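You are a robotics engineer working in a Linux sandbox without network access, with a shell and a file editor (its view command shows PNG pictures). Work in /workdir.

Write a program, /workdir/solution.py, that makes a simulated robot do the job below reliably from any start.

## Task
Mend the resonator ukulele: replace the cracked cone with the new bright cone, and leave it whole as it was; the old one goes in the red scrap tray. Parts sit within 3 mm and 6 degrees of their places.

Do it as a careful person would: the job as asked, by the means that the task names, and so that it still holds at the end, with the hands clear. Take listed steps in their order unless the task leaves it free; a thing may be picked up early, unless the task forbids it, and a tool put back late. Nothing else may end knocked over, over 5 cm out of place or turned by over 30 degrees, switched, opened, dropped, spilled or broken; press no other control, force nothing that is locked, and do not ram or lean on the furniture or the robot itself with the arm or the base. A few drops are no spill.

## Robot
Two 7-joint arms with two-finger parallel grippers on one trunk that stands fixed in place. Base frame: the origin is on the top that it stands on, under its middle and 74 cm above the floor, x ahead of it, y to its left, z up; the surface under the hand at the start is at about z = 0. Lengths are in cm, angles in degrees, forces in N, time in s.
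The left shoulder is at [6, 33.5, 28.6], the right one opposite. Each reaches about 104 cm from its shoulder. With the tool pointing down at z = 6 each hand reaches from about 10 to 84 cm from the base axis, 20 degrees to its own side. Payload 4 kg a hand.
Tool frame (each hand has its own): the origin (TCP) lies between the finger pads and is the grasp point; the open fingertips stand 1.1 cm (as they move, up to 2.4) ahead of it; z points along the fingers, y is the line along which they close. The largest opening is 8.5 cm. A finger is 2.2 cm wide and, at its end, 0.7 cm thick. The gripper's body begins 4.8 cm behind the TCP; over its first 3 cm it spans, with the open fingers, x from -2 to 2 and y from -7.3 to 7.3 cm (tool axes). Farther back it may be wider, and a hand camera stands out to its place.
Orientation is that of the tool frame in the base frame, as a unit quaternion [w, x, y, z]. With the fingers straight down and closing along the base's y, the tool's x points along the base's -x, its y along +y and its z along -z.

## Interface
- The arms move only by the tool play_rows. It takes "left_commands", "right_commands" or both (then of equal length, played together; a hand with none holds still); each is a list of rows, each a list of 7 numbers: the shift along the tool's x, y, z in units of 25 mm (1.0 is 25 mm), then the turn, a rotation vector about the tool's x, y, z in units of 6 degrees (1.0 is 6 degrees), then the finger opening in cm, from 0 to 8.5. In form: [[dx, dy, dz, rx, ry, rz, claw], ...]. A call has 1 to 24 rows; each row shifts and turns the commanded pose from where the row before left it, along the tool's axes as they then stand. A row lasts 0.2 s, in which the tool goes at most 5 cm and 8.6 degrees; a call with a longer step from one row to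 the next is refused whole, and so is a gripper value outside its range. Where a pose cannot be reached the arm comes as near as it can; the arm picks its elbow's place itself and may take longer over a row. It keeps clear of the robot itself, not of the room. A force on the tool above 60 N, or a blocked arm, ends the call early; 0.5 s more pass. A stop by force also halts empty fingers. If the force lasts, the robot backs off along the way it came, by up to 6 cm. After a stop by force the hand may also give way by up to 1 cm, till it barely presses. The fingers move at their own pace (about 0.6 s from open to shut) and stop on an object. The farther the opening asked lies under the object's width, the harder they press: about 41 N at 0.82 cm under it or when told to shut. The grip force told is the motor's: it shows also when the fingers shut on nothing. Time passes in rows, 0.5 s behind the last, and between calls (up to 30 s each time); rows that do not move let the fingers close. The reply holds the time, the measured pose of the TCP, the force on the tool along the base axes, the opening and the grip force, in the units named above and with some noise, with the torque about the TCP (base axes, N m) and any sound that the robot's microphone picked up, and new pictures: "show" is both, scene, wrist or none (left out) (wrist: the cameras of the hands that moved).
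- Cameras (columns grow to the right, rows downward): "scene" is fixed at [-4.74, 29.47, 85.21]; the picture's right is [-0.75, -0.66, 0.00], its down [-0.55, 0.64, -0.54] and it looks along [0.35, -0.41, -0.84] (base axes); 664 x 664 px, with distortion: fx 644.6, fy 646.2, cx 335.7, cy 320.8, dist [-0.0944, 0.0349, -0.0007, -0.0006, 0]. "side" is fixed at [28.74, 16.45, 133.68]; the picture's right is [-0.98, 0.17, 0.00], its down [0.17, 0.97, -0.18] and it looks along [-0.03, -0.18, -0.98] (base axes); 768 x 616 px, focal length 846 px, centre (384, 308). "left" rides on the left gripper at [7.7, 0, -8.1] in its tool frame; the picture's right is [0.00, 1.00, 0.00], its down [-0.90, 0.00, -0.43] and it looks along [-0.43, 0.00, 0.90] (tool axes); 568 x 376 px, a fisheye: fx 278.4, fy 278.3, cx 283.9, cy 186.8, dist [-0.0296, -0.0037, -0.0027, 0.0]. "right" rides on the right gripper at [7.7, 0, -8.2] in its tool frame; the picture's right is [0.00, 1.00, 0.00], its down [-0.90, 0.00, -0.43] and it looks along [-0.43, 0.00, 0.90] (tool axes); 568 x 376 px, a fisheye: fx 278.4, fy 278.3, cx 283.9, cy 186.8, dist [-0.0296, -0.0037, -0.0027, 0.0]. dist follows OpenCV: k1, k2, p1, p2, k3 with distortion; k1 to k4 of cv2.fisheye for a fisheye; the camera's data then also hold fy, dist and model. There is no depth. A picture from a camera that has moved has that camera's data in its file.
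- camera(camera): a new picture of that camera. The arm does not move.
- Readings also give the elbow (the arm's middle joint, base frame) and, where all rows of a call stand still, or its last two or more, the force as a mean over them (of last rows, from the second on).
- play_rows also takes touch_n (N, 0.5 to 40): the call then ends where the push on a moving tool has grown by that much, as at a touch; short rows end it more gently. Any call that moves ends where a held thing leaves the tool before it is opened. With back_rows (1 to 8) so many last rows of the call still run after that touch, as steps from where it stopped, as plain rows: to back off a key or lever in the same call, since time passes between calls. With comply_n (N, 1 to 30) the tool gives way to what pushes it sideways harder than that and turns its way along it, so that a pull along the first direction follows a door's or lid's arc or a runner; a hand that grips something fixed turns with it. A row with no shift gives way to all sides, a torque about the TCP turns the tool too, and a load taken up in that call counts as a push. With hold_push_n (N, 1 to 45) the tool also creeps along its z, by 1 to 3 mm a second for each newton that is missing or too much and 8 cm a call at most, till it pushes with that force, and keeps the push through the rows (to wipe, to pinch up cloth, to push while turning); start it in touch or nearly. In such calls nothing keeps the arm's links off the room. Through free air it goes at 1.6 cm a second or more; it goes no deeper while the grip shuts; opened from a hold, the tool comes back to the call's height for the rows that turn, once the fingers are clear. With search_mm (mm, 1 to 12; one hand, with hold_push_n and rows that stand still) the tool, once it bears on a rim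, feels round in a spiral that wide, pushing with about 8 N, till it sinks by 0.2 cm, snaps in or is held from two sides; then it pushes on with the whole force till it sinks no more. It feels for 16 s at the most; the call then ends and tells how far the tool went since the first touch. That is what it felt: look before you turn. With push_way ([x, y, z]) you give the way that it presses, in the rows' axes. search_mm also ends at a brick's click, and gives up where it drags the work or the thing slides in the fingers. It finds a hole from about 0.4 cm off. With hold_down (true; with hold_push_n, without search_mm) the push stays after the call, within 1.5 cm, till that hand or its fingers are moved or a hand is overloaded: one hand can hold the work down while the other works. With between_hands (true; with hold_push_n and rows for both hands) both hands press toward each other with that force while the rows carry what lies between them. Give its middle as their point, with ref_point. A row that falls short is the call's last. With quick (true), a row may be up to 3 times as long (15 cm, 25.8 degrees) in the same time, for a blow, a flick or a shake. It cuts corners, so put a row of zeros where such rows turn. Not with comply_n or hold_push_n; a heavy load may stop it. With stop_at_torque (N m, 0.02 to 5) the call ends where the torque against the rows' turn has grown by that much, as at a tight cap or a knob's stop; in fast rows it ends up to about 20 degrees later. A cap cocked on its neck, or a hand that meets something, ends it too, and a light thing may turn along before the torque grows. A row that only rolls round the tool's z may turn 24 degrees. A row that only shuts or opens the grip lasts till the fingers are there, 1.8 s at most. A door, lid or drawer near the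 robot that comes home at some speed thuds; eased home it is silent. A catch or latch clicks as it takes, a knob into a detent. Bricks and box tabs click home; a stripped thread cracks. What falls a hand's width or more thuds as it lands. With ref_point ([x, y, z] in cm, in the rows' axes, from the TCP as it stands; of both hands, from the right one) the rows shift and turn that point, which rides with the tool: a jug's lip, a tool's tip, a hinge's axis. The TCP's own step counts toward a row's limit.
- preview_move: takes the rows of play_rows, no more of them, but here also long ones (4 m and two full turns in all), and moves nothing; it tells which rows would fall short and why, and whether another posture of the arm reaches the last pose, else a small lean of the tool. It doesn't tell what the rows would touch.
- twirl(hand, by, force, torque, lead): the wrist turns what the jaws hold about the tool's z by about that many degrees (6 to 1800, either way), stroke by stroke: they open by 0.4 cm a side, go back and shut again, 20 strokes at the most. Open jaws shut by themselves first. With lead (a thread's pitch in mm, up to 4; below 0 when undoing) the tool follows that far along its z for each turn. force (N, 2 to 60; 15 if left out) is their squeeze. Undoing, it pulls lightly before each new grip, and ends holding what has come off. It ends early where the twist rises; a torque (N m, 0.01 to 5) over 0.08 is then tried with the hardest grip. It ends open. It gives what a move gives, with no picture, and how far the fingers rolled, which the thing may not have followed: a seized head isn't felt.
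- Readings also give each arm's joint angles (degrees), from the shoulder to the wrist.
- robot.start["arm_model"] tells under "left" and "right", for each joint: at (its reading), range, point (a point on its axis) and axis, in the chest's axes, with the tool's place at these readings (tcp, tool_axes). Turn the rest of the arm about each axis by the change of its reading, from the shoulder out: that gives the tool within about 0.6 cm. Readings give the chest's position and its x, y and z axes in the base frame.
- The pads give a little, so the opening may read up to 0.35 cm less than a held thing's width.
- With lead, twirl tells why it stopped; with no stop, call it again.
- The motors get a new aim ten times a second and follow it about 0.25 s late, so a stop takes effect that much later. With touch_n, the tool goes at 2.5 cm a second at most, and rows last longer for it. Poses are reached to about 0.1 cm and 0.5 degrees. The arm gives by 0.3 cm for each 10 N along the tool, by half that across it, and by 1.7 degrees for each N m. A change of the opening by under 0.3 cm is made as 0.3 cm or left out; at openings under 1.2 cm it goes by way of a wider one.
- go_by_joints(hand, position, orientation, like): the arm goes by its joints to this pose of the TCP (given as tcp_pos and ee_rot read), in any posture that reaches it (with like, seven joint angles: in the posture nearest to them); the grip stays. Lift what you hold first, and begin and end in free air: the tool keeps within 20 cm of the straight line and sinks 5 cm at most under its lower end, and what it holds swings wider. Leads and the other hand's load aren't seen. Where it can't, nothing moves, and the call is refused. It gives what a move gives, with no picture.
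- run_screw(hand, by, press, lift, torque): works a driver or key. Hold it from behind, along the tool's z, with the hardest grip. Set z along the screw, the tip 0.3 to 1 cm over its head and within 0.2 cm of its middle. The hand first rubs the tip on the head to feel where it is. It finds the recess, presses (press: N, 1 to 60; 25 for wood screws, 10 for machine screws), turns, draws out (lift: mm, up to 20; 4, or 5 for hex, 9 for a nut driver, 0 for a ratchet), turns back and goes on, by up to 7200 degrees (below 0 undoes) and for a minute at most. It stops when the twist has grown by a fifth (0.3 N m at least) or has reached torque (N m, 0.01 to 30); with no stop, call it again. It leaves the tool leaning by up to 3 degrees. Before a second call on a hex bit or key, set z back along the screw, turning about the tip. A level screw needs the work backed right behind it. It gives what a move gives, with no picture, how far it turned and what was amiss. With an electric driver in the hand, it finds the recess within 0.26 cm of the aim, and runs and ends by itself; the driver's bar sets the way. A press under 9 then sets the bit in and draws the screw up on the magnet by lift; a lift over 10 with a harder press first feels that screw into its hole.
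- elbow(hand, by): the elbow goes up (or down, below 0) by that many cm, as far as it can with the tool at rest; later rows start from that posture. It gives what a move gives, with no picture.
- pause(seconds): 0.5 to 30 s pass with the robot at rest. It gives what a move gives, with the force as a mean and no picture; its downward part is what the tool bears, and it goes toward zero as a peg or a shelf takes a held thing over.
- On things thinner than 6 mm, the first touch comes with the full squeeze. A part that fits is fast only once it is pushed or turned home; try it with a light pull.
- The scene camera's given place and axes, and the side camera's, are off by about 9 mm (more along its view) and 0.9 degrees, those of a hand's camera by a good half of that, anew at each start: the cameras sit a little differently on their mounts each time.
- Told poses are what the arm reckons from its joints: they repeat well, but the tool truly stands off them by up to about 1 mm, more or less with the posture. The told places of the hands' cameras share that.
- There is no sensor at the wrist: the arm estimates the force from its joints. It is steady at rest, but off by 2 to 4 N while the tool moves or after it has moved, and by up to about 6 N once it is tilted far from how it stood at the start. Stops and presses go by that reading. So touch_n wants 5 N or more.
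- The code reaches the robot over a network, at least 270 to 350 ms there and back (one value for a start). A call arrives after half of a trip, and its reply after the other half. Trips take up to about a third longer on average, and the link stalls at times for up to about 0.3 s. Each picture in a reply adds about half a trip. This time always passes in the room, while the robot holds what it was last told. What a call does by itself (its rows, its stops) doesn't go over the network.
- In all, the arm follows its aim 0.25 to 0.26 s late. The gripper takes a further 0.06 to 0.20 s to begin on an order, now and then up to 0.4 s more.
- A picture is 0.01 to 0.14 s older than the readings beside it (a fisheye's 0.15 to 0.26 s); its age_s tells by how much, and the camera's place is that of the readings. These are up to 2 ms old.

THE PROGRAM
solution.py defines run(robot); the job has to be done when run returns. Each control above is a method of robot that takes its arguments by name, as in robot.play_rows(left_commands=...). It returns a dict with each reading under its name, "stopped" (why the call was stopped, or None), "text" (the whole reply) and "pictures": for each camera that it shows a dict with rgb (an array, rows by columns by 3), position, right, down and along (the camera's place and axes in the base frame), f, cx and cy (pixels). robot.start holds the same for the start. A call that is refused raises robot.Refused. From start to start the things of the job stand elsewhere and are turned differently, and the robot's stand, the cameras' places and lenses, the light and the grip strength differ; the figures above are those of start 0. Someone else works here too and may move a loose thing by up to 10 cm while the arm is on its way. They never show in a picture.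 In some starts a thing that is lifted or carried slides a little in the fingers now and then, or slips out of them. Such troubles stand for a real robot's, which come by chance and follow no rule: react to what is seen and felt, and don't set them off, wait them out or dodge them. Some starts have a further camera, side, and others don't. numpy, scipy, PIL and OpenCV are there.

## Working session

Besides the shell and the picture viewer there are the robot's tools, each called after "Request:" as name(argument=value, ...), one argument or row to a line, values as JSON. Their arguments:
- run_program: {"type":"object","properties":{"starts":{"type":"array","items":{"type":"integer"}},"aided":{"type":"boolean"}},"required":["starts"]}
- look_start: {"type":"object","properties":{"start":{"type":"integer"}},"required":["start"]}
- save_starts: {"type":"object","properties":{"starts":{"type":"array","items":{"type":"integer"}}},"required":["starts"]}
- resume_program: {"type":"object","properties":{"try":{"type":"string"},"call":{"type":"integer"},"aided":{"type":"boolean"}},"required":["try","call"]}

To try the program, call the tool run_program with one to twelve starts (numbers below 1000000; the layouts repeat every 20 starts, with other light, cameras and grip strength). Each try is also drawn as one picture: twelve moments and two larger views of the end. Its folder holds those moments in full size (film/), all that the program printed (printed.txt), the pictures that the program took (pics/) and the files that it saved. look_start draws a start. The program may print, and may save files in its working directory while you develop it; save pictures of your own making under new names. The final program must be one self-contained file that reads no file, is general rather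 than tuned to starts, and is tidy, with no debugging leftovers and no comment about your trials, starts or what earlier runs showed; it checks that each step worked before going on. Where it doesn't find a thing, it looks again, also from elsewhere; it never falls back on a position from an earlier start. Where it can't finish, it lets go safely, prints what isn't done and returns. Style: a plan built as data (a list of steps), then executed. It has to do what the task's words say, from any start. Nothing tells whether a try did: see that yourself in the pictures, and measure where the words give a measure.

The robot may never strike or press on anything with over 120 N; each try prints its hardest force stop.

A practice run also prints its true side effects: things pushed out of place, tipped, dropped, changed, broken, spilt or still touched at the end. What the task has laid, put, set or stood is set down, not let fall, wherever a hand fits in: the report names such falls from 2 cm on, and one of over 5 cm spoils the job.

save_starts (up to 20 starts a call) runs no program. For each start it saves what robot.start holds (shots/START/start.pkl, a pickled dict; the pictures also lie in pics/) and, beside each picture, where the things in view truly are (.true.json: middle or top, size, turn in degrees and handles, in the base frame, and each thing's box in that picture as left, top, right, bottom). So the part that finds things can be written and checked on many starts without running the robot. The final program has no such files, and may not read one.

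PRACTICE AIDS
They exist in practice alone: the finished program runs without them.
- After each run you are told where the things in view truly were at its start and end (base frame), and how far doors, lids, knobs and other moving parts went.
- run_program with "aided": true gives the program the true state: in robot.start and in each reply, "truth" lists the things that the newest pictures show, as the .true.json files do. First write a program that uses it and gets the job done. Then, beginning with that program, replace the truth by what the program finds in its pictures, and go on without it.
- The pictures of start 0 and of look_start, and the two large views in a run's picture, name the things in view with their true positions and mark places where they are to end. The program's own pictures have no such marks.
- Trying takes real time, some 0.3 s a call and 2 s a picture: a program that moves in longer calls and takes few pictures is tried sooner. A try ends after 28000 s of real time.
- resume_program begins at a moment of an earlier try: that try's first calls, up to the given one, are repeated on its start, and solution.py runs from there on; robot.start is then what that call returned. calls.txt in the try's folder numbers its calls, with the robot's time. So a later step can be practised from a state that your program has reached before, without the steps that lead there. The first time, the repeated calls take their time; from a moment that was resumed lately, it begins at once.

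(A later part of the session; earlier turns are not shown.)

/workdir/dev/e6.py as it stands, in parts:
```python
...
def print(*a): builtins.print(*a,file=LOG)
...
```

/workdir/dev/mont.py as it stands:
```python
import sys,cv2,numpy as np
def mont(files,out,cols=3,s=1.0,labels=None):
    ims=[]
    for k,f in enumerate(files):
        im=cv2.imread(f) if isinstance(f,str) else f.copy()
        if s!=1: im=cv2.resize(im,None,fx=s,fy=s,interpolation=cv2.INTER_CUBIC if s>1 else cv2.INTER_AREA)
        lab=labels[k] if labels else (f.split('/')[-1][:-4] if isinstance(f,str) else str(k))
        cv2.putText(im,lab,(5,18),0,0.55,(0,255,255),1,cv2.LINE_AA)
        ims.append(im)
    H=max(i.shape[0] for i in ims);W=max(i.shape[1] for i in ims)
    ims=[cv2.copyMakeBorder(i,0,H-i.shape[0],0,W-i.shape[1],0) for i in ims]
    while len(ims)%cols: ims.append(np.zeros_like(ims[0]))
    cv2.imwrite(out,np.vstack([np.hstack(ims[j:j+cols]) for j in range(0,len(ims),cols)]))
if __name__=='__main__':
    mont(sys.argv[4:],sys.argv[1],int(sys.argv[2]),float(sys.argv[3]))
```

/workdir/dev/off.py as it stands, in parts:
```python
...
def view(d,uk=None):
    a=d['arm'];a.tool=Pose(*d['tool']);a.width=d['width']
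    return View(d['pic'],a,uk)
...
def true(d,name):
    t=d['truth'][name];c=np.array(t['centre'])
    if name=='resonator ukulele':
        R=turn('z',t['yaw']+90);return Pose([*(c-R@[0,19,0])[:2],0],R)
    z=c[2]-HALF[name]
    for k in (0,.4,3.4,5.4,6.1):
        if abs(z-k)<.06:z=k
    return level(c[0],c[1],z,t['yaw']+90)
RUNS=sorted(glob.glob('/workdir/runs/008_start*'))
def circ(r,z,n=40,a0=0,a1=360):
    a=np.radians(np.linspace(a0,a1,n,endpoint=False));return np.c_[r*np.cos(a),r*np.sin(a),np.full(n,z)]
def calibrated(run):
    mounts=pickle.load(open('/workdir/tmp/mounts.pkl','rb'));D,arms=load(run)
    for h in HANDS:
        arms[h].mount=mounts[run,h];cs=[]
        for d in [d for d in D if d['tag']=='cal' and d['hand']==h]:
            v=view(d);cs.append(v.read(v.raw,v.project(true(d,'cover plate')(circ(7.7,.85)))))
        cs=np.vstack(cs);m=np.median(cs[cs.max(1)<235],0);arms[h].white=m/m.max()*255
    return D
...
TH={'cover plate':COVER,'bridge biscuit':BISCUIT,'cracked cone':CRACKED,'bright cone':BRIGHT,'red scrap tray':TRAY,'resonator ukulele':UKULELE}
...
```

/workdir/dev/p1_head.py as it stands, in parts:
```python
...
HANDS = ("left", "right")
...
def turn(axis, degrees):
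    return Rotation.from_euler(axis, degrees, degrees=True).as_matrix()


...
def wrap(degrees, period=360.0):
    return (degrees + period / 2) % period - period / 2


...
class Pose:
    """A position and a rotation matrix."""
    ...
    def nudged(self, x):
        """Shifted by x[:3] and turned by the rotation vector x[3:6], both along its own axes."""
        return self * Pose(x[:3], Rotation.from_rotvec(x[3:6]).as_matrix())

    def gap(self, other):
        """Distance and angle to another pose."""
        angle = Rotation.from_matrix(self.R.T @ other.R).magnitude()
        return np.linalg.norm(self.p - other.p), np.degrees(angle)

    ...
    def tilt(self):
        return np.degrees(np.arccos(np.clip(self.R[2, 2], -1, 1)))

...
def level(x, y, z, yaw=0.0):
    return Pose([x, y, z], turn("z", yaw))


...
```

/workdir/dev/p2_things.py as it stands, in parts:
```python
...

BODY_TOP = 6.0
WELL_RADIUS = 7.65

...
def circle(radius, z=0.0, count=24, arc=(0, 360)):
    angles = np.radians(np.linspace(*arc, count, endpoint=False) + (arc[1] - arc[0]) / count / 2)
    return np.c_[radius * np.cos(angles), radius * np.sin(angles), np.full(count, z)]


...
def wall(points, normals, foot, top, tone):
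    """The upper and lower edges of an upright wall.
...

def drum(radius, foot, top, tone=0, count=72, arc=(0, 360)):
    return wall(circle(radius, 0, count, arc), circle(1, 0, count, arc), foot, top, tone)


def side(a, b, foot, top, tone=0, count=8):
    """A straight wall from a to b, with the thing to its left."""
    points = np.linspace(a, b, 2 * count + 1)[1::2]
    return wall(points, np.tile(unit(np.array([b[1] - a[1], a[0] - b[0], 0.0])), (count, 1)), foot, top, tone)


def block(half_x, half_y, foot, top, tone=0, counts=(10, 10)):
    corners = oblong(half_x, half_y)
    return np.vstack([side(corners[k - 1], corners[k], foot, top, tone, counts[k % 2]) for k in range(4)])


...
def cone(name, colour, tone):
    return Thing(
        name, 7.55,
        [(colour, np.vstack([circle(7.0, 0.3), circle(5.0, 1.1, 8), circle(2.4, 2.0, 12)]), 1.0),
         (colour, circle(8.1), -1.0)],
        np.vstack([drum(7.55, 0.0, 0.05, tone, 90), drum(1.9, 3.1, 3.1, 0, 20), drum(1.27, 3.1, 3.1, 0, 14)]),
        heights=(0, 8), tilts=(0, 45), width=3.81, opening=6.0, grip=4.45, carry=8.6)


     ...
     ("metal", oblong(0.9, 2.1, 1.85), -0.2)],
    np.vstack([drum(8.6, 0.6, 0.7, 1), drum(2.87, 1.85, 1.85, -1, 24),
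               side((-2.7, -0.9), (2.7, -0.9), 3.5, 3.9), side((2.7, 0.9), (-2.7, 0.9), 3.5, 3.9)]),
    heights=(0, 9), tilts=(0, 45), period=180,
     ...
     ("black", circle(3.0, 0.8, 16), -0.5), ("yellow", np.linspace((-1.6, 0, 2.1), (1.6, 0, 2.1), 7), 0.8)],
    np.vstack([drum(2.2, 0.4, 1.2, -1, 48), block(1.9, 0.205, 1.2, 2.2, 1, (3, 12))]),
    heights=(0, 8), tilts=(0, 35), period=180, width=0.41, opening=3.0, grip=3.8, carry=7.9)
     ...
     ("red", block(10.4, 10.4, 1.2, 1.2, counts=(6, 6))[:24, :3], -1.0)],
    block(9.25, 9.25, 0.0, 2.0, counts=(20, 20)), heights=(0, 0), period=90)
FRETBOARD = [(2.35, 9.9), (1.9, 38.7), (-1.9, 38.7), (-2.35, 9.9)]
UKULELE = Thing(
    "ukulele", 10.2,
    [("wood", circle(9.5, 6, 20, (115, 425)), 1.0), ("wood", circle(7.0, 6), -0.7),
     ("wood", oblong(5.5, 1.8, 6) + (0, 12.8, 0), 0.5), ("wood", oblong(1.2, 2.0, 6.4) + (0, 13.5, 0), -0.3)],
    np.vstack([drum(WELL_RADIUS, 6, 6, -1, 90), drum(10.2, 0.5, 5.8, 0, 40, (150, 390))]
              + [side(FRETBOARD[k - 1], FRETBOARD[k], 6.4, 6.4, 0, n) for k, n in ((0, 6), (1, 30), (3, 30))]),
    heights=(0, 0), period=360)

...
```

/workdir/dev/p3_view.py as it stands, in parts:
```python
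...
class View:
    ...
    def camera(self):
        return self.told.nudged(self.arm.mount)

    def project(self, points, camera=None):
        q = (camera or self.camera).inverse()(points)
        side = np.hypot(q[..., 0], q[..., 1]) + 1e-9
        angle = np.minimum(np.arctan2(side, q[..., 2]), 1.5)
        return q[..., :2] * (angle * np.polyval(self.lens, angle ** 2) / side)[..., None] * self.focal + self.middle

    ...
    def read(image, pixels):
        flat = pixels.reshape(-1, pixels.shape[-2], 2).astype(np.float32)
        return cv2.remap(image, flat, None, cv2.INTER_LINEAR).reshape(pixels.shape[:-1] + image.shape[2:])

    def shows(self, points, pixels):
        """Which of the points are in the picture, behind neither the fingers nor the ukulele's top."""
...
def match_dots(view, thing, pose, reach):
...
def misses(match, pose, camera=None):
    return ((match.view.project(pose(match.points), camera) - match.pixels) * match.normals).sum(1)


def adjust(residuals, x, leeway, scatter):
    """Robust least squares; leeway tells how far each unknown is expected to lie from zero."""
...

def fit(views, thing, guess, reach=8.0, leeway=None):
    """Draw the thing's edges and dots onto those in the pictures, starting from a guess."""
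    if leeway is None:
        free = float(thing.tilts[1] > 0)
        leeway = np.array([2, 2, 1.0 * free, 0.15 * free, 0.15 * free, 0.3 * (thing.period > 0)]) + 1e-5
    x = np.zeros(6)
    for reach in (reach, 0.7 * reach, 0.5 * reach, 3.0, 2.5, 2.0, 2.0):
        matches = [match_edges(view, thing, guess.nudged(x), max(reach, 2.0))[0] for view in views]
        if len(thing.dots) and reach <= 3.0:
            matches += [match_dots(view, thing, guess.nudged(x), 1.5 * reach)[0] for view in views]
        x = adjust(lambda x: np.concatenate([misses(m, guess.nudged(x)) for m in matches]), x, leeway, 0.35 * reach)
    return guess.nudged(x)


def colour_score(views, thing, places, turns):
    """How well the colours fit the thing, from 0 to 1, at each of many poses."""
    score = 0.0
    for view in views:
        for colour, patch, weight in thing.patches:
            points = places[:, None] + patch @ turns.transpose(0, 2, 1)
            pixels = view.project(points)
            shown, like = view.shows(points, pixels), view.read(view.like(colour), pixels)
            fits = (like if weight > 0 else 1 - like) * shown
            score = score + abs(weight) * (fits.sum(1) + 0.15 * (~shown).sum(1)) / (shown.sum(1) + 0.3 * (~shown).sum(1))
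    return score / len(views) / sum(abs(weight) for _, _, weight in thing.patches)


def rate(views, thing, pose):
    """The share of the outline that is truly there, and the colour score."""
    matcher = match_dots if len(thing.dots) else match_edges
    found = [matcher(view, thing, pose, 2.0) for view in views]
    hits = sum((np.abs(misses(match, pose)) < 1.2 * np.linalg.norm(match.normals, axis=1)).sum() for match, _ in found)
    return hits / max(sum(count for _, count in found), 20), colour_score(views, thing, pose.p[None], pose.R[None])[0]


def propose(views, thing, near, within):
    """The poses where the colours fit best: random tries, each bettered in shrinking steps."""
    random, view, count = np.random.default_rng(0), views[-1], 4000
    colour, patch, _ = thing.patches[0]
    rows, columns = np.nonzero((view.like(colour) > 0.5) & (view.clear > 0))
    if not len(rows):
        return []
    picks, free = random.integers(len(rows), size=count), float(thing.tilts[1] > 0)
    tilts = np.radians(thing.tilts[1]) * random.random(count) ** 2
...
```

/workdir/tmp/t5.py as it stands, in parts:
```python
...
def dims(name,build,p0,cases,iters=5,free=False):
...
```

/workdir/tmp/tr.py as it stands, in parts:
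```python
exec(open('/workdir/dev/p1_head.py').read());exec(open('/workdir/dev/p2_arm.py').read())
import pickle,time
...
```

View /workdir/tmp/a.png

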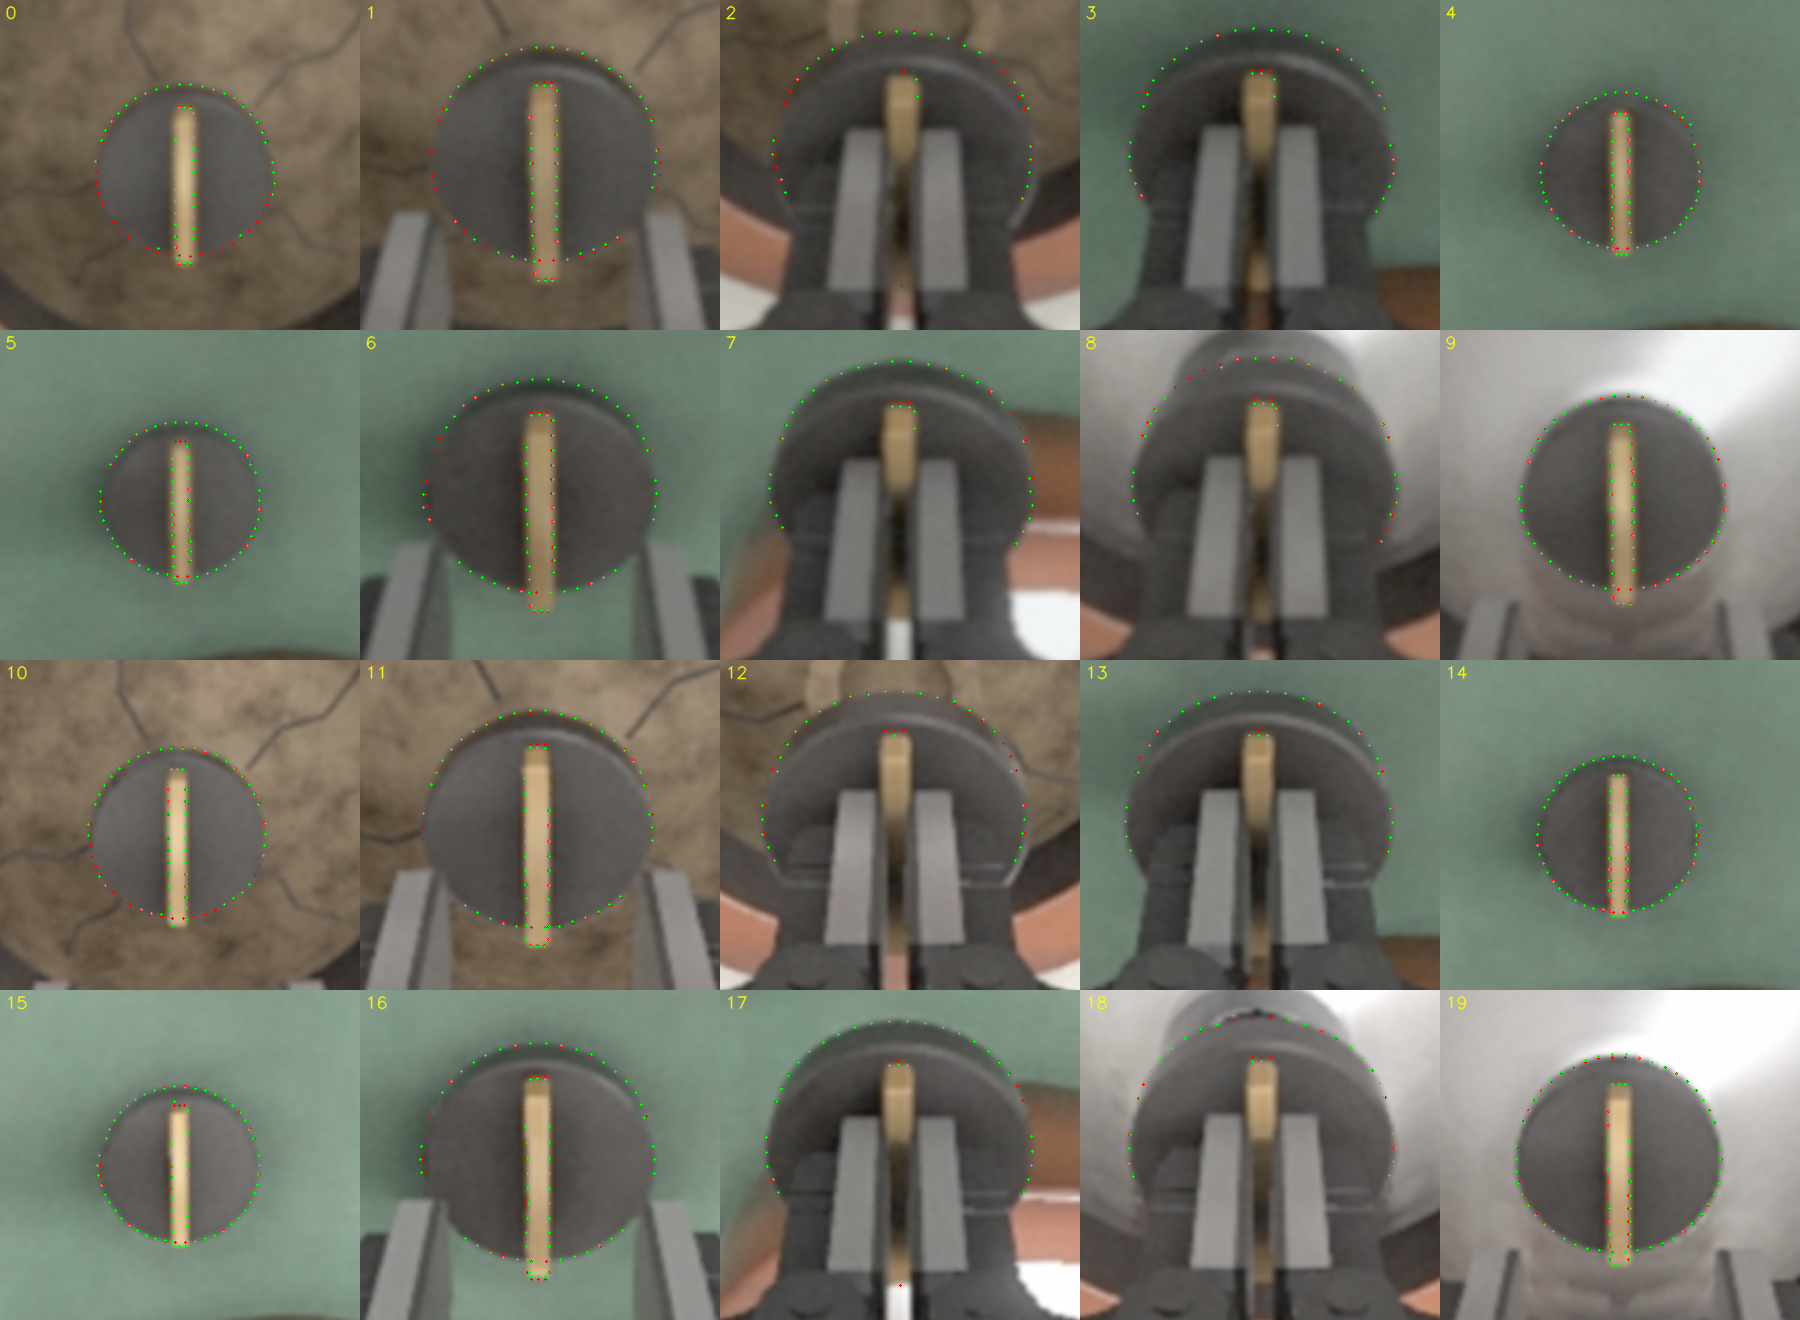

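```bash
cd /workdir && python3 - <<'EOF'
s=open('tmp/t5.py').read()
s=s[:s.index("wt=(")]+'''
def groups(tags,name,cond=lambda P:True,least=2):
    out=[]
    for D,W in S:
        for h in HANDS:
          for lo,hi in((0,24),(24,38)):
            e=[d for d in D[lo:hi] if d['tag'] in tags and d['hand']==h and cond(true(d,name))]
            e=[d for d in e if np.linalg.norm(true(d,name).p-true(e[-1],name).p)<.15]
            if len(e)>=least: out.append(([view(d) for d in e],true(e[-1],name)))
    return out
wt=('hover cracked cone','low cracked cone','tray','well','cup','laid bright cone','hover bridge biscuit','low bridge biscuit','laid bridge biscuit')
G=groups(wt,'resonator ukulele')
def holes(p):
    return np.vstack([side(*[(s*p[0]+p[3]*q,11.4),(s*p[1]+p[3]*q,14.6)][::q],p[2],p[2],-1) for q in(1,-1) for s in(1,-1)])
def fb(p):
    F=[(p[0],p[2]),(p[1],38.7),(-p[1],38.7),(-p[0],p[2])];return np.vstack([side(F[k-1],F[k],p[3],p[3],0,n) for k,n in((1,30),(3,30))])
dims('well',lambda p:drum(p[0],p[1],p[1],-1,90),[7.74,5.8],G,free=True)
dims('uke',lambda p:np.vstack([drum(p[0],p[1],p[1],-1,90),holes(p[2:6]),fb([p[6],p[7],9.9,p[8]])]),[7.74,5.8,3.65,4.1,5.85,.42,2.33,1.8,6.4],G,free=True)
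bt=('hover bridge biscuit','low bridge biscuit','laid bridge biscuit','tray')
G=groups(bt,'bridge biscuit')+groups(('held bridge biscuit',),'bridge biscuit',least=1)
dims('biscuit',lambda p:np.vstack([drum(p[0],p[1],p[2],-1,48),block(p[3],p[4],p[6],p[5],1,(3,12))]),[2.2,.45,1.15,1.9,.205,2.2,1.25],G,free=True)
'''
open('tmp/t5b.py','w').write(s)
EOF
time python3 tmp/t5b.py
```

```text
well [7.707, 5.866] median 0.26 7510
uke [7.719, 5.843, 3.637, 4.154, 5.96, 0.461, 2.338, 1.776, 6.409] median 0.25 14604
biscuit [2.203, 0.407, 1.175, 1.905, 0.205, 2.088, 1.349] median 0.23 1498
real	0m19.768s
user	0m21.635s
sys	0m1.024s
```

```bash
cd /workdir && python3 - <<'EOF'
s=open('dev/p2_things.py').read()
s=s.replace("BODY_TOP = 6.0\nWELL_RADIUS = 7.65","BODY_TOP = 5.9\nWELL_RADIUS = 7.72")
s=s.replace("np.vstack([drum(7.55, 0.0, 0.05, tone, 90), drum(1.9, 3.1, 3.1, 0, 20), drum(1.27, 3.1, 3.1, 0, 14)])","np.vstack([drum(7.56, 0.0, 0.03, tone, 90), drum(1.9, 3.03, 3.03, 0, 20), drum(1.28, 2.95, 2.95, 0, 14)])")
s=s.replace("""drum(8.6, 0.6, 0.7, 1), drum(2.87, 1.85, 1.85, -1, 24),
               side((-2.7, -0.9), (2.7, -0.9), 3.5, 3.9), side((2.7, 0.9), (-2.7, 0.9), 3.5, 3.9)]""","""drum(8.6, 0.67, 0.7, 1), drum(2.86, 1.82, 1.82, -1, 24),
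               side((-2.5, -0.9), (2.5, -0.9), 3.6, 3.8, 0, 14), side((2.5, 0.9), (-2.5, 0.9), 3.6, 3.8, 0, 14)]""")
s=s.replace("drum(2.2, 0.4, 1.2, -1, 48), block(1.9, 0.205, 1.2, 2.2, 1, (3, 12))","drum(2.2, 0.41, 1.18, -1, 48), block(1.9, 0.205, 1.35, 2.1, 1, (3, 12))")
s=s.replace("block(9.25, 9.25, 0.0, 2.0, counts=(20, 20))","block(9.28, 9.28, 0.25, 1.85, counts=(20, 20))")
a=s.index("FRETBOARD = ");b=s.index("UKULELE = ");s=s[:a]+s[b:]
a=s.index("    np.vstack([drum(WELL_RADIUS");b=s.index("    heights=(0, 0), period=360")
s=s[:a]+"""    np.vstack([drum(WELL_RADIUS, 5.85, 5.85, -1, 90),
               side((2.34, 10.5), (1.78, 38), 6.4, 6.4, 0, 30), side((-1.78, 38), (-2.34, 10.5), 6.4, 6.4, 0, 30)]
              + [side(*[(3.64 * k + 0.46 * way, 11.4), (4.15 * k + 0.46 * way, 14.6)][::way], 5.95, 5.95, -1, 6)
                 for k in (-1, 1) for way in (-1, 1)]),
"""+s[b:]
s=s.replace("def drum(radius, foot, top, tone=0, count=72, arc=(0, 360)):\n    return wall(circle(radius, 0, count, arc), circle(1, 0, count, arc), foot, top, tone)","def drum(radius, foot, top, tone=0, count=72):\n    return wall(circle(radius, 0, count), circle(1, 0, count), foot, top, tone)")
s=s.replace('"ukulele", 10.2','"ukulele", 10.3')
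open('dev/p2_things.py','w').write(s)
s=open('dev/p3_view.py').read()
a=s.index("def fit(");b=s.index("def colour_score")
s=s[:a]+'''def fit(views, thing, guess, reach=8.0, flat=False):
    """Draw the thing's edges and dots onto those in the pictures; flat keeps its height and tilt."""
    free = float(thing.tilts[1] > 0 and not flat)
    leeway = np.array([2, 2, free, 0.15 * free, 0.15 * free, 0.3 * (thing.period > 0)]) + 1e-5

    def settle(guess, reaches, matchers):
        x = np.zeros(6)
        for reach in reaches:
            matches = [matcher(view, thing, guess.nudged(x), reach)[0] for view in views for matcher in matchers]
            x = adjust(lambda x: np.concatenate([misses(m, guess.nudged(x)) for m in matches]), x, leeway, 0.3 * reach)
        return guess.nudged(x)

    pose = settle(guess, [*np.geomspace(reach, 2, 5), 2.0], [match_edges])
    if len(thing.dots):
        pose = max((pose.spun(angle) for angle in np.arange(-22.5, 22.5, 1.5)),
                   key=lambda pose: sum(len(match_dots(view, thing, pose, 2.5)[0].points) for view in views))
        pose = settle(pose, [4.0, 3.0, 2.0], [match_edges, match_dots])
    return pose


'''+s[b:]
a=s.index("def rate(");b=s.index("def propose")
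s=s[:a]+'''def rate(views, thing, pose):
    """How well the thing at this pose explains the pictures: its outline's share, and its colours'."""
    shares = []
    for matcher in [match_edges, match_dots] if len(thing.dots) else [match_edges]:
        found = [matcher(view, thing, pose, 2.0) for view in views]
        hits = sum((np.abs(misses(m, pose)) < 1.2 * np.linalg.norm(m.normals, axis=1)).sum() for m, _ in found)
        shares.append(hits / max(sum(count for _, count in found), 20))
    return np.prod(shares), colour_score(views, thing, pose.p[None], pose.R[None])[0]


'''+s[b:]
s+='''

def find(views, thing, guess, within=0.0):
    """The thing's pose at the guess, or else anywhere within that distance of it; None if unseen."""
    def merit(pose):
        outline, colours = rate(views, thing, pose)
        return outline + colours if outline > 0.55 and colours > 0.65 else 0.0

    tries = [fit(views, thing, guess)]
    if within and merit(tries[0]) < 1.6:
        tries += [fit(views, thing, pose, 10.0) for pose in propose(views, thing, guess.p, within)]
    if len(thing.dots):
        tries += [pose.spun(angle) for pose in tries for angle in (45, 90, 135)]
    best = max(tries, key=merit)
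    if not merit(best):
        return None
    turned = wrap(guess.yaw - best.yaw)
    return best.spun(thing.period * np.round(turned / thing.period) if thing.period else turned)
'''
open('dev/p3_view.py','w').write(s)
s=open('dev/p1_head.py').read()
s=s.replace("    def gap(self, other):",'''    def spun(self, degrees):
        return Pose(self.p, self.R @ turn("z", degrees))

    def gap(self, other):''')
open('dev/p1_head.py','w').write(s)
EOF
python3 tmp/t4.py | grep -E "ukul|biscuit|held|lifted cov"
cat > tmp/t7.py <<'EOF'
exec(open('dev/off.py').read())
from collections import defaultdict
R=defaultdict(list);rng=np.random.default_rng(0);t0=time.time();bad=[]
for run in RUNS[int(sys.argv[1])::2]:
    D=calibrated(run)
    for k,d in enumerate(D):
        if d['tag'].split()[0] in('held','lifted','low') or d['tag']=='cal' and k%3 or rng.random()<.5 and d['tag']!='survey': continue
        U=true(d,'resonator ukulele')
        for n,th in TH.items():
            v=view(d,None if n=='resonator ukulele' else U);T=true(d,n)
            covered=np.linalg.norm(true(d,'cover plate').p[:2]-U.p[:2])<2
            if d['truth'][n]['tilt']>100: continue
            pts=T(circ(th.radius,1.2));uv=v.project(pts);vis=v.shows(pts,uv).mean()
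            if np.linalg.norm(T.p[:2]-U.p[:2])<2 and n!='cover plate': vis=0 if covered else v.shows(T(circ(2,3)),v.project(T(circ(2,3)))).mean()
            off=np.linalg.norm(T.p[:2]-v.camera.p[:2])/(v.camera.p[2]-T.p[2])
            g=level(*(d['tool'][0][:2]),0,rng.uniform(0,360));t1=time.time()
            P=find([v],th,g,40);dt=time.time()-t1
            cls='clear' if vis>.8 and off<1.1 else 'poor'
            if P is None: res='none'
            else:
                e=np.linalg.norm(P.p[:2]-T.p[:2]);ye=abs(wrap(P.yaw-T.yaw,th.period)) if th.period else 0
                res='ok' if e<1 and P.tilt<8 and ye<6 else 'rough' if e<3 else 'WRONG'
            R[n,cls].append(res)
            if res=='WRONG' or cls=='clear' and res!='ok':
                print(run[-8:],k,d['tag'],n,cls,res,None if P is None else (P.p,round(P.tilt),np.round(rate([v],th,P),2)),T.p,np.round(rate([v],th,fit([v],th,T)),2),round(dt,1))
for k,a in sorted(R.items()): print(k,{r:a.count(r) for r in set(a)})
print(time.time()-t0)
EOF
export OMP_NUM_THREADS=1; python3 tmp/t7.py 0 > tmp/o0.txt & python3 tmp/t7.py 1 > tmp/o1.txt; wait; tail -n 60 tmp/o0.txt | cut -c1-200; tail -n 13 tmp/o1.txt
```

```text
cup resonator ukulele @well                      18 mean [-0.06  0.02  0.    0.   -0.3 ] maxabs [0.14 0.1  0.   0.   6.  ] min [0.62 0.74]
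held bridge biscuit                              9 mean [ 0.06  0.01 -0.08  0.89 -0.59] maxabs [0.14 0.1  0.17 1.49 1.35] min [0.89 0.61]
held bridge biscuit @well                        8 mean [ 0.04  0.01 -0.09  1.93 -0.86] maxabs [0.15 0.11 0.16 6.76 6.98] min [0.62 0.58]
held bright cone @well                           8 mean [-0.02 -0.01  0.03  0.41  0.  ] maxabs [0.07 0.11 0.13 0.59 0.  ] min [0.91 0.78]
held cover plate                                 10 mean [-0.01 -0.01 -0.02  0.25  0.2 ] maxabs [0.08 0.07 0.08 0.48 0.62] min [0.94 0.88]
held cover plate @well                           7 mean [-0.01  0.01 -0.02  0.26  0.  ] maxabs [0.07 0.11 0.08 0.77 0.36] min [0.8  0.75]
held cracked cone                                9 mean [ 0.01  0.   -0.01  0.36  0.  ] maxabs [0.14 0.09 0.06 0.63 0.  ] min [0.94 0.94]
hover bridge biscuit                             9 mean [-0.06 -0.01  0.11  0.88  0.13] maxabs [0.15 0.09 0.21 3.11 0.67] min [0.91 0.97]
hover bridge biscuit @well                       10 mean [-0.01  0.   -0.05  1.78 -0.04] maxabs [0.1  0.13 0.11 3.88 0.23] min [0.72 1.  ]
hover bridge biscuit resonator ukulele @well     10 mean [-0.04  0.01  0.    0.   -0.29] maxabs [0.12 0.08 0.   0.   3.17] min [0.59 0.76]
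hover cracked cone resonator ukulele @well       9 mean [-0.07  0.01 -0.    0.   -0.18] maxabs [0.11 0.09 0.   0.   2.42] min [0.62 0.77]
laid bridge biscuit                              9 mean [-0.06 -0.    0.12  1.04  0.07] maxabs [0.13 0.1  0.25 2.14 0.8 ] min [0.86 1.  ]
laid bridge biscuit @well                        8 mean [ 0.08 -0.03 -0.23  0.51  0.11] maxabs [0.16 0.11 0.28 0.9  0.3 ] min [0.97 0.93]
lifted bridge biscuit                            8 mean [ 0.08  0.01 -0.17  1.22 -0.3 ] maxabs [0.15 0.09 0.33 1.8  6.07] min [0.83 0.66]
lifted bridge biscuit @well                      10 mean [ 0.12 -0.03 -0.37  1.93 -0.42] maxabs [0.17 0.14 0.48 2.68 2.49] min [0.77 0.6 ]
lifted cover plate                               7 mean [-0.03 -0.01 -0.01  0.37  0.19] maxabs [0.13 0.1  0.06 0.83 0.64] min [0.83 0.81]
lifted cover plate @well                         10 mean [-0.02  0.   -0.    0.33  0.1 ] maxabs [0.11 0.12 0.07 0.74 0.59] min [0.76 0.82]
low bridge biscuit                               9 mean [-0.01  0.    0.02  0.57  0.11] maxabs [0.1  0.1  0.11 1.09 0.47] min [0.84 0.97]
low bridge biscuit @well                         10 mean [ 0.03 -0.   -0.19  0.84  0.04] maxabs [0.13 0.12 0.27 1.58 0.31] min [0.83 0.98]
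well resonator ukulele @well                     18 mean [-0.06  0.02 -0.    0.    0.13] maxabs [0.13 0.09 0.   0.   3.37] min [0.63 0.77]
_start12 3 cal bright cone poor WRONG (array([38.53, -4.29,  8.3 ]), 1, array([0.79, 0.91])) [27.3 16.5  0. ] [0.  0.5] 0.2
_start12 5 survey cracked cone poor WRONG (array([40.29,  7.13,  2.96]), 12, array([0.7 , 0.66])) [39.8 -4.5  3.4] [0.15 0.48] 0.2
_start12 7 survey cracked cone poor WRONG (array([42.24, 10.12,  2.55]), 15, array([0.56, 0.66])) [39.8 -4.5  3.4] [0.34 0.45] 0.2
_start12 16 laid cover plate bright cone poor WRONG (array([54.18, 39.06,  3.29]), 0, array([0.74, 0.95])) [27.3 16.5  0. ] [0.  0.5] 0.2
_start12 22 tray bright cone poor WRONG (array([55.41, -8.97,  3.3 ]), 11, array([0.64, 0.65])) [27.3 16.5  0. ] [0.  0.5] 0.2
_start12 22 tray resonator ukulele clear rough (array([39.82, -4.48, -0.  ]), 0, array([0.9 , 0.72])) [39.8 -4.5  0. ] [0.91 0.78] 0.2
_start12 30 hover bright cone cracked cone poor WRONG (array([ 28.03, -20.82,   4.48]), 5, array([0.95, 0.73])) [ 31.3 -28.    0.4] [0.9  0.69] 0.2
_start12 35 cup bridge biscuit poor WRONG (array([79.12, -1.11,  4.76]), 6, array([0.67, 0.67])) [24.3 -7.5  0. ] [0.8  0.57] 0.2
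_start12 40 trouble resonator ukulele clear none None [39.8 -4.5  0. ] [0.32 0.75] 0.2
_start21 0 survey cracked cone poor WRONG (array([42.33,  3.57,  1.71]), 16, array([0.62, 0.65])) [39.8 -9.5  3.4] [0.32 0.45] 0.2
_start21 6 survey cover plate clear none None [39.8 -9.5  5.4] [0.48 0.92] 0.4
_start21 7 survey cracked cone poor WRONG (array([42.95,  4.9 ,  0.89]), 21, array([0.68, 0.69])) [39.8 -9.5  3.4] [0.32 0.46] 0.2
_start21 16 laid cover plate bright cone poor WRONG (array([54.1 , 34.16,  3.37]), 0, array([0.73, 0.91])) [27.3 11.5  0. ] [0.  0.5] 0.2
_start21 17 hover bridge biscuit resonator ukulele clear rough (array([39.76, -9.43, -0.  ]), 0, array([0.76, 0.74])) [39.8 -9.5  0. ] [0.99 0.76] 0.2
_start21 22 tray bright cone poor WRONG (array([  2.97, -32.66,   1.35]), 20, array([0.62, 0.74])) [27.3 11.5  0. ] [0.  0.5] 0.2
_start21 22 tray resonator ukulele clear rough (array([39.85, -9.35,  0.  ]), 0, array([0.89, 0.78])) [39.8 -9.5  0. ] [0.9  0.76] 0.2
_start21 27 laid cracked cone bright cone poor WRONG (array([ 46.01, -50.67,   3.17]), 23, array([0.56, 0.75])) [27.3 11.5  0. ] [0.  0.5] 0.2
_start21 27 laid cracked cone resonator ukulele clear rough (array([39.78, -9.36, -0.  ]), 0, array([1.  , 0.71])) [39.8 -9.5  0. ] [1.   0.68] 0.2
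_start21 34 laid bright cone bridge biscuit poor WRONG (array([36.9 , -1.27,  1.76]), 2, array([0.65, 0.69])) [ 24.2 -12.5   0. ] [0.  0.5] 0.2
_start21 34 laid bright cone bright cone clear none None [39.8 -9.4  3.4] [0.91 0.67] 0.2
_start21 36 cup bright cone clear none None [39.8 -9.4  3.4] [0.86 0.81] 0.2
_start21 37 hover bridge biscuit bright cone poor WRONG (array([43.67, -9.96,  0.76]), 0, array([0.9 , 0.69])) [39.8 -9.4  3.4] [1.   0.64] 0.2
_start21 43 hover cover plate bright cone poor WRONG (array([54.12, 34.16,  3.36]), 1, array([0.73, 0.92])) [39.9 -9.4  3.4] [0.  0.5] 0.2
_start27 5 survey bridge biscuit poor WRONG (array([60.15, 66.34,  7.38]), 9, array([0.62, 0.66])) [39.8 -4.5  6.1] [0.  0.5] 0.2
_start27 5 survey cracked cone poor WRONG (array([39.59,  7.89,  3.04]), 2, array([0.65, 0.66])) [39.8 -4.5  3.4] [0.2 0.5] 0.2
_start27 9 cal cracked cone poor WRONG (array([40.55, 11.73,  2.76]), 4, array([0.72, 0.64])) [39.8 -4.5  3.4] [0.25 0.45] 0.2
_start27 16 laid cover plate bridge biscuit poor WRONG (array([55.97, 62.2 ,  3.31]), 26, array([0.65, 0.71])) [39.8 -4.5  6.1] [0.  0.5] 0.2
_start27 16 laid cover plate bright cone poor WRONG (array([54.02, 38.88,  3.32]), 0, array([0.73, 0.95])) [27.3 16.5  0. ] [0.  0.5] 0.2
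_start27 27 laid cracked cone bright cone poor WRONG (array([58.7 , -0.39,  2.94]), 5, array([0.57, 0.7 ])) [27.3 16.5  0. ] [0.  0.5] 0.2
_start27 27 laid cracked cone resonator ukulele clear rough (array([39.75, -4.36, -0.  ]), 0, array([1.  , 0.73])) [39.8 -4.5  0. ] [1.   0.72] 0.2
_start27 28 well resonator ukulele clear rough (array([39.74, -4.43,  0.  ]), 0, array([0.81, 0.71])) [39.8 -4.5  0. ] [0.99 0.78] 0.2
_start27 29 well bright cone poor WRONG (array([50.78, 32.54,  4.07]), 1, array([0.93, 0.8 ])) [27.3 16.5  0. ] [0.91 0.83] 0.2
_start27 43 hover cover plate bright cone poor WRONG (array([54.01, 38.83,  3.31]), 0, array([0.75, 0.94])) [39.8 -4.5  3.4] [0.  0.5] 0.2
_start30 21 laid bridge biscuit cracked cone poor WRONG (array([ 23.41, -10.06,   7.07]), 6, array([0.85, 0.66])) [29.8 -9.5  3.4] [0.7  0.66] 0.2
_start30 22 tray bridge biscuit clear none None [ 14.3 -12.5   0. ] [0.81 0.28] 0.2
_start30 22 tray resonator ukulele clear rough (array([29.75, -9.43, -0.  ]), 0, array([0.7 , 0.87])) [29.8 -9.5  0. ] [0.97 0.83] 0.2
_start30 30 hover bright cone cracked cone poor WRONG (array([ 18.67, -27.7 ,   3.7 ]), 4, array([0.89, 0.75])) [ 21.3 -33.1   0.4] [0.94 0.78] 0.2
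_start30 36 cup bright cone clear WRONG (array([41.06, 28.17,  3.76]), 1, array([0.94, 0.81])) [29.8 -9.5  3.4] [0.93 0.79] 0.2
_start30 36 cup resonator ukulele clear rough (array([29.77, -9.49,  0.  ]), 0, array([0.81, 0.76])) [29.8 -9.5  0. ] [0.98 0.81] 0.2
_start30 42 via bright cone poor WRONG (array([44.57, 34.91,  0.26]), 9, array([0.61, 0.78])) [29.8 -9.5  3.4] [0.  0.5] 0.2
_start30 43 hover cover plate bright cone poor WRONG (array([44.04, 33.98,  3.41]), 0, array([0.74, 0.96])) [29.8 -9.5  3.4] [0.  0.5] 0.2
_start35 5 survey bridge biscuit poor WRONG (array([60.49, 67.96,  6.6 ]), 5, array([0.6 , 0.68])) [39.8 -4.5  6.1] [0.  0.5] 0.2
_start35 5 survey cracked cone poor WRONG (array([40.52,  6.07,  0.1 ]), 1, array([0.7 , 0.65])) [39.8 -4.5  3.4] [0.2 0.5] 0.2
_start35 5 survey bright cone poor WRONG (array([63.53, 68.47,  1.83]), 31, array([0.61, 0.65])) [27.3 16.5  0. ] [0.  0.5] 0.2
_start39 5 survey cracked cone poor WRONG (array([40.21,  6.76,  1.3 ]), 3, array([0.7 , 0.66])) [39.8 -4.5  3.4] [0.15 0.51] 0.2
_start39 5 survey bright cone poor WRONG (array([41.24, -2.15,  4.91]), 26, array([0.95, 0.69])) [27.3 16.5  0. ] [0.  0.5] 0.2
_start39 9 cal cracked cone poor WRONG (array([40.75, 13.98,  0.08]), 4, array([0.55, 0.65])) [39.8 -4.5  3.4] [0.31 0.46] 0.2
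('bridge biscuit', 'clear') {'ok': 8, 'none': 1}
('bridge biscuit', 'poor') {'ok': 2, 'none': 51, 'rough': 1, 'WRONG': 5}
('bright cone', 'clear') {'ok': 24, 'none': 2, 'WRONG': 1}
('bright cone', 'poor') {'ok': 16, 'none': 9, 'rough': 1, 'WRONG': 16}
('cover plate', 'clear') {'ok': 28, 'none': 1}
('cover plate', 'poor') {'ok': 6, 'none': 34}
('cracked cone', 'clear') {'ok': 13}
('cracked cone', 'poor') {'ok': 12, 'none': 30, 'rough': 2, 'WRONG': 12}
('red scrap tray', 'clear') {'ok': 23}
('red scrap tray', 'poor') {'ok': 24, 'none': 22}
('resonator ukulele', 'clear') {'ok': 11, 'rough': 8, 'none': 1}
('resonator ukulele', 'poor') {'ok': 2, 'none': 42, 'rough': 5}
81.40481114387512
('bridge biscuit', 'clear') {'ok': 11}
('bridge biscuit', 'poor') {'ok': 2, 'rough': 1, 'WRONG': 8, 'none': 57}
('bright cone', 'clear') {'ok': 26, 'WRONG': 8}
('bright cone', 'poor') {'ok': 14, 'rough': 1, 'none': 14, 'WRONG': 17}
('cover plate', 'clear') {'ok': 38}
('cover plate', 'poor') {'ok': 3, 'none': 39}
('cracked cone', 'clear') {'ok': 12, 'rough': 1}
('cracked cone', 'poor') {'ok': 16, 'WRONG': 17, 'none': 34}
('red scrap tray', 'clear') {'ok': 26, 'none': 2}
('red scrap tray', 'poor') {'ok': 25, 'none': 27}
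('resonator ukulele', 'clear') {'ok': 9, 'rough': 12, 'none': 1}
('resonator ukulele', 'poor') {'ok': 6, 'rough': 5, 'none': 47}
92.68887543678284
```

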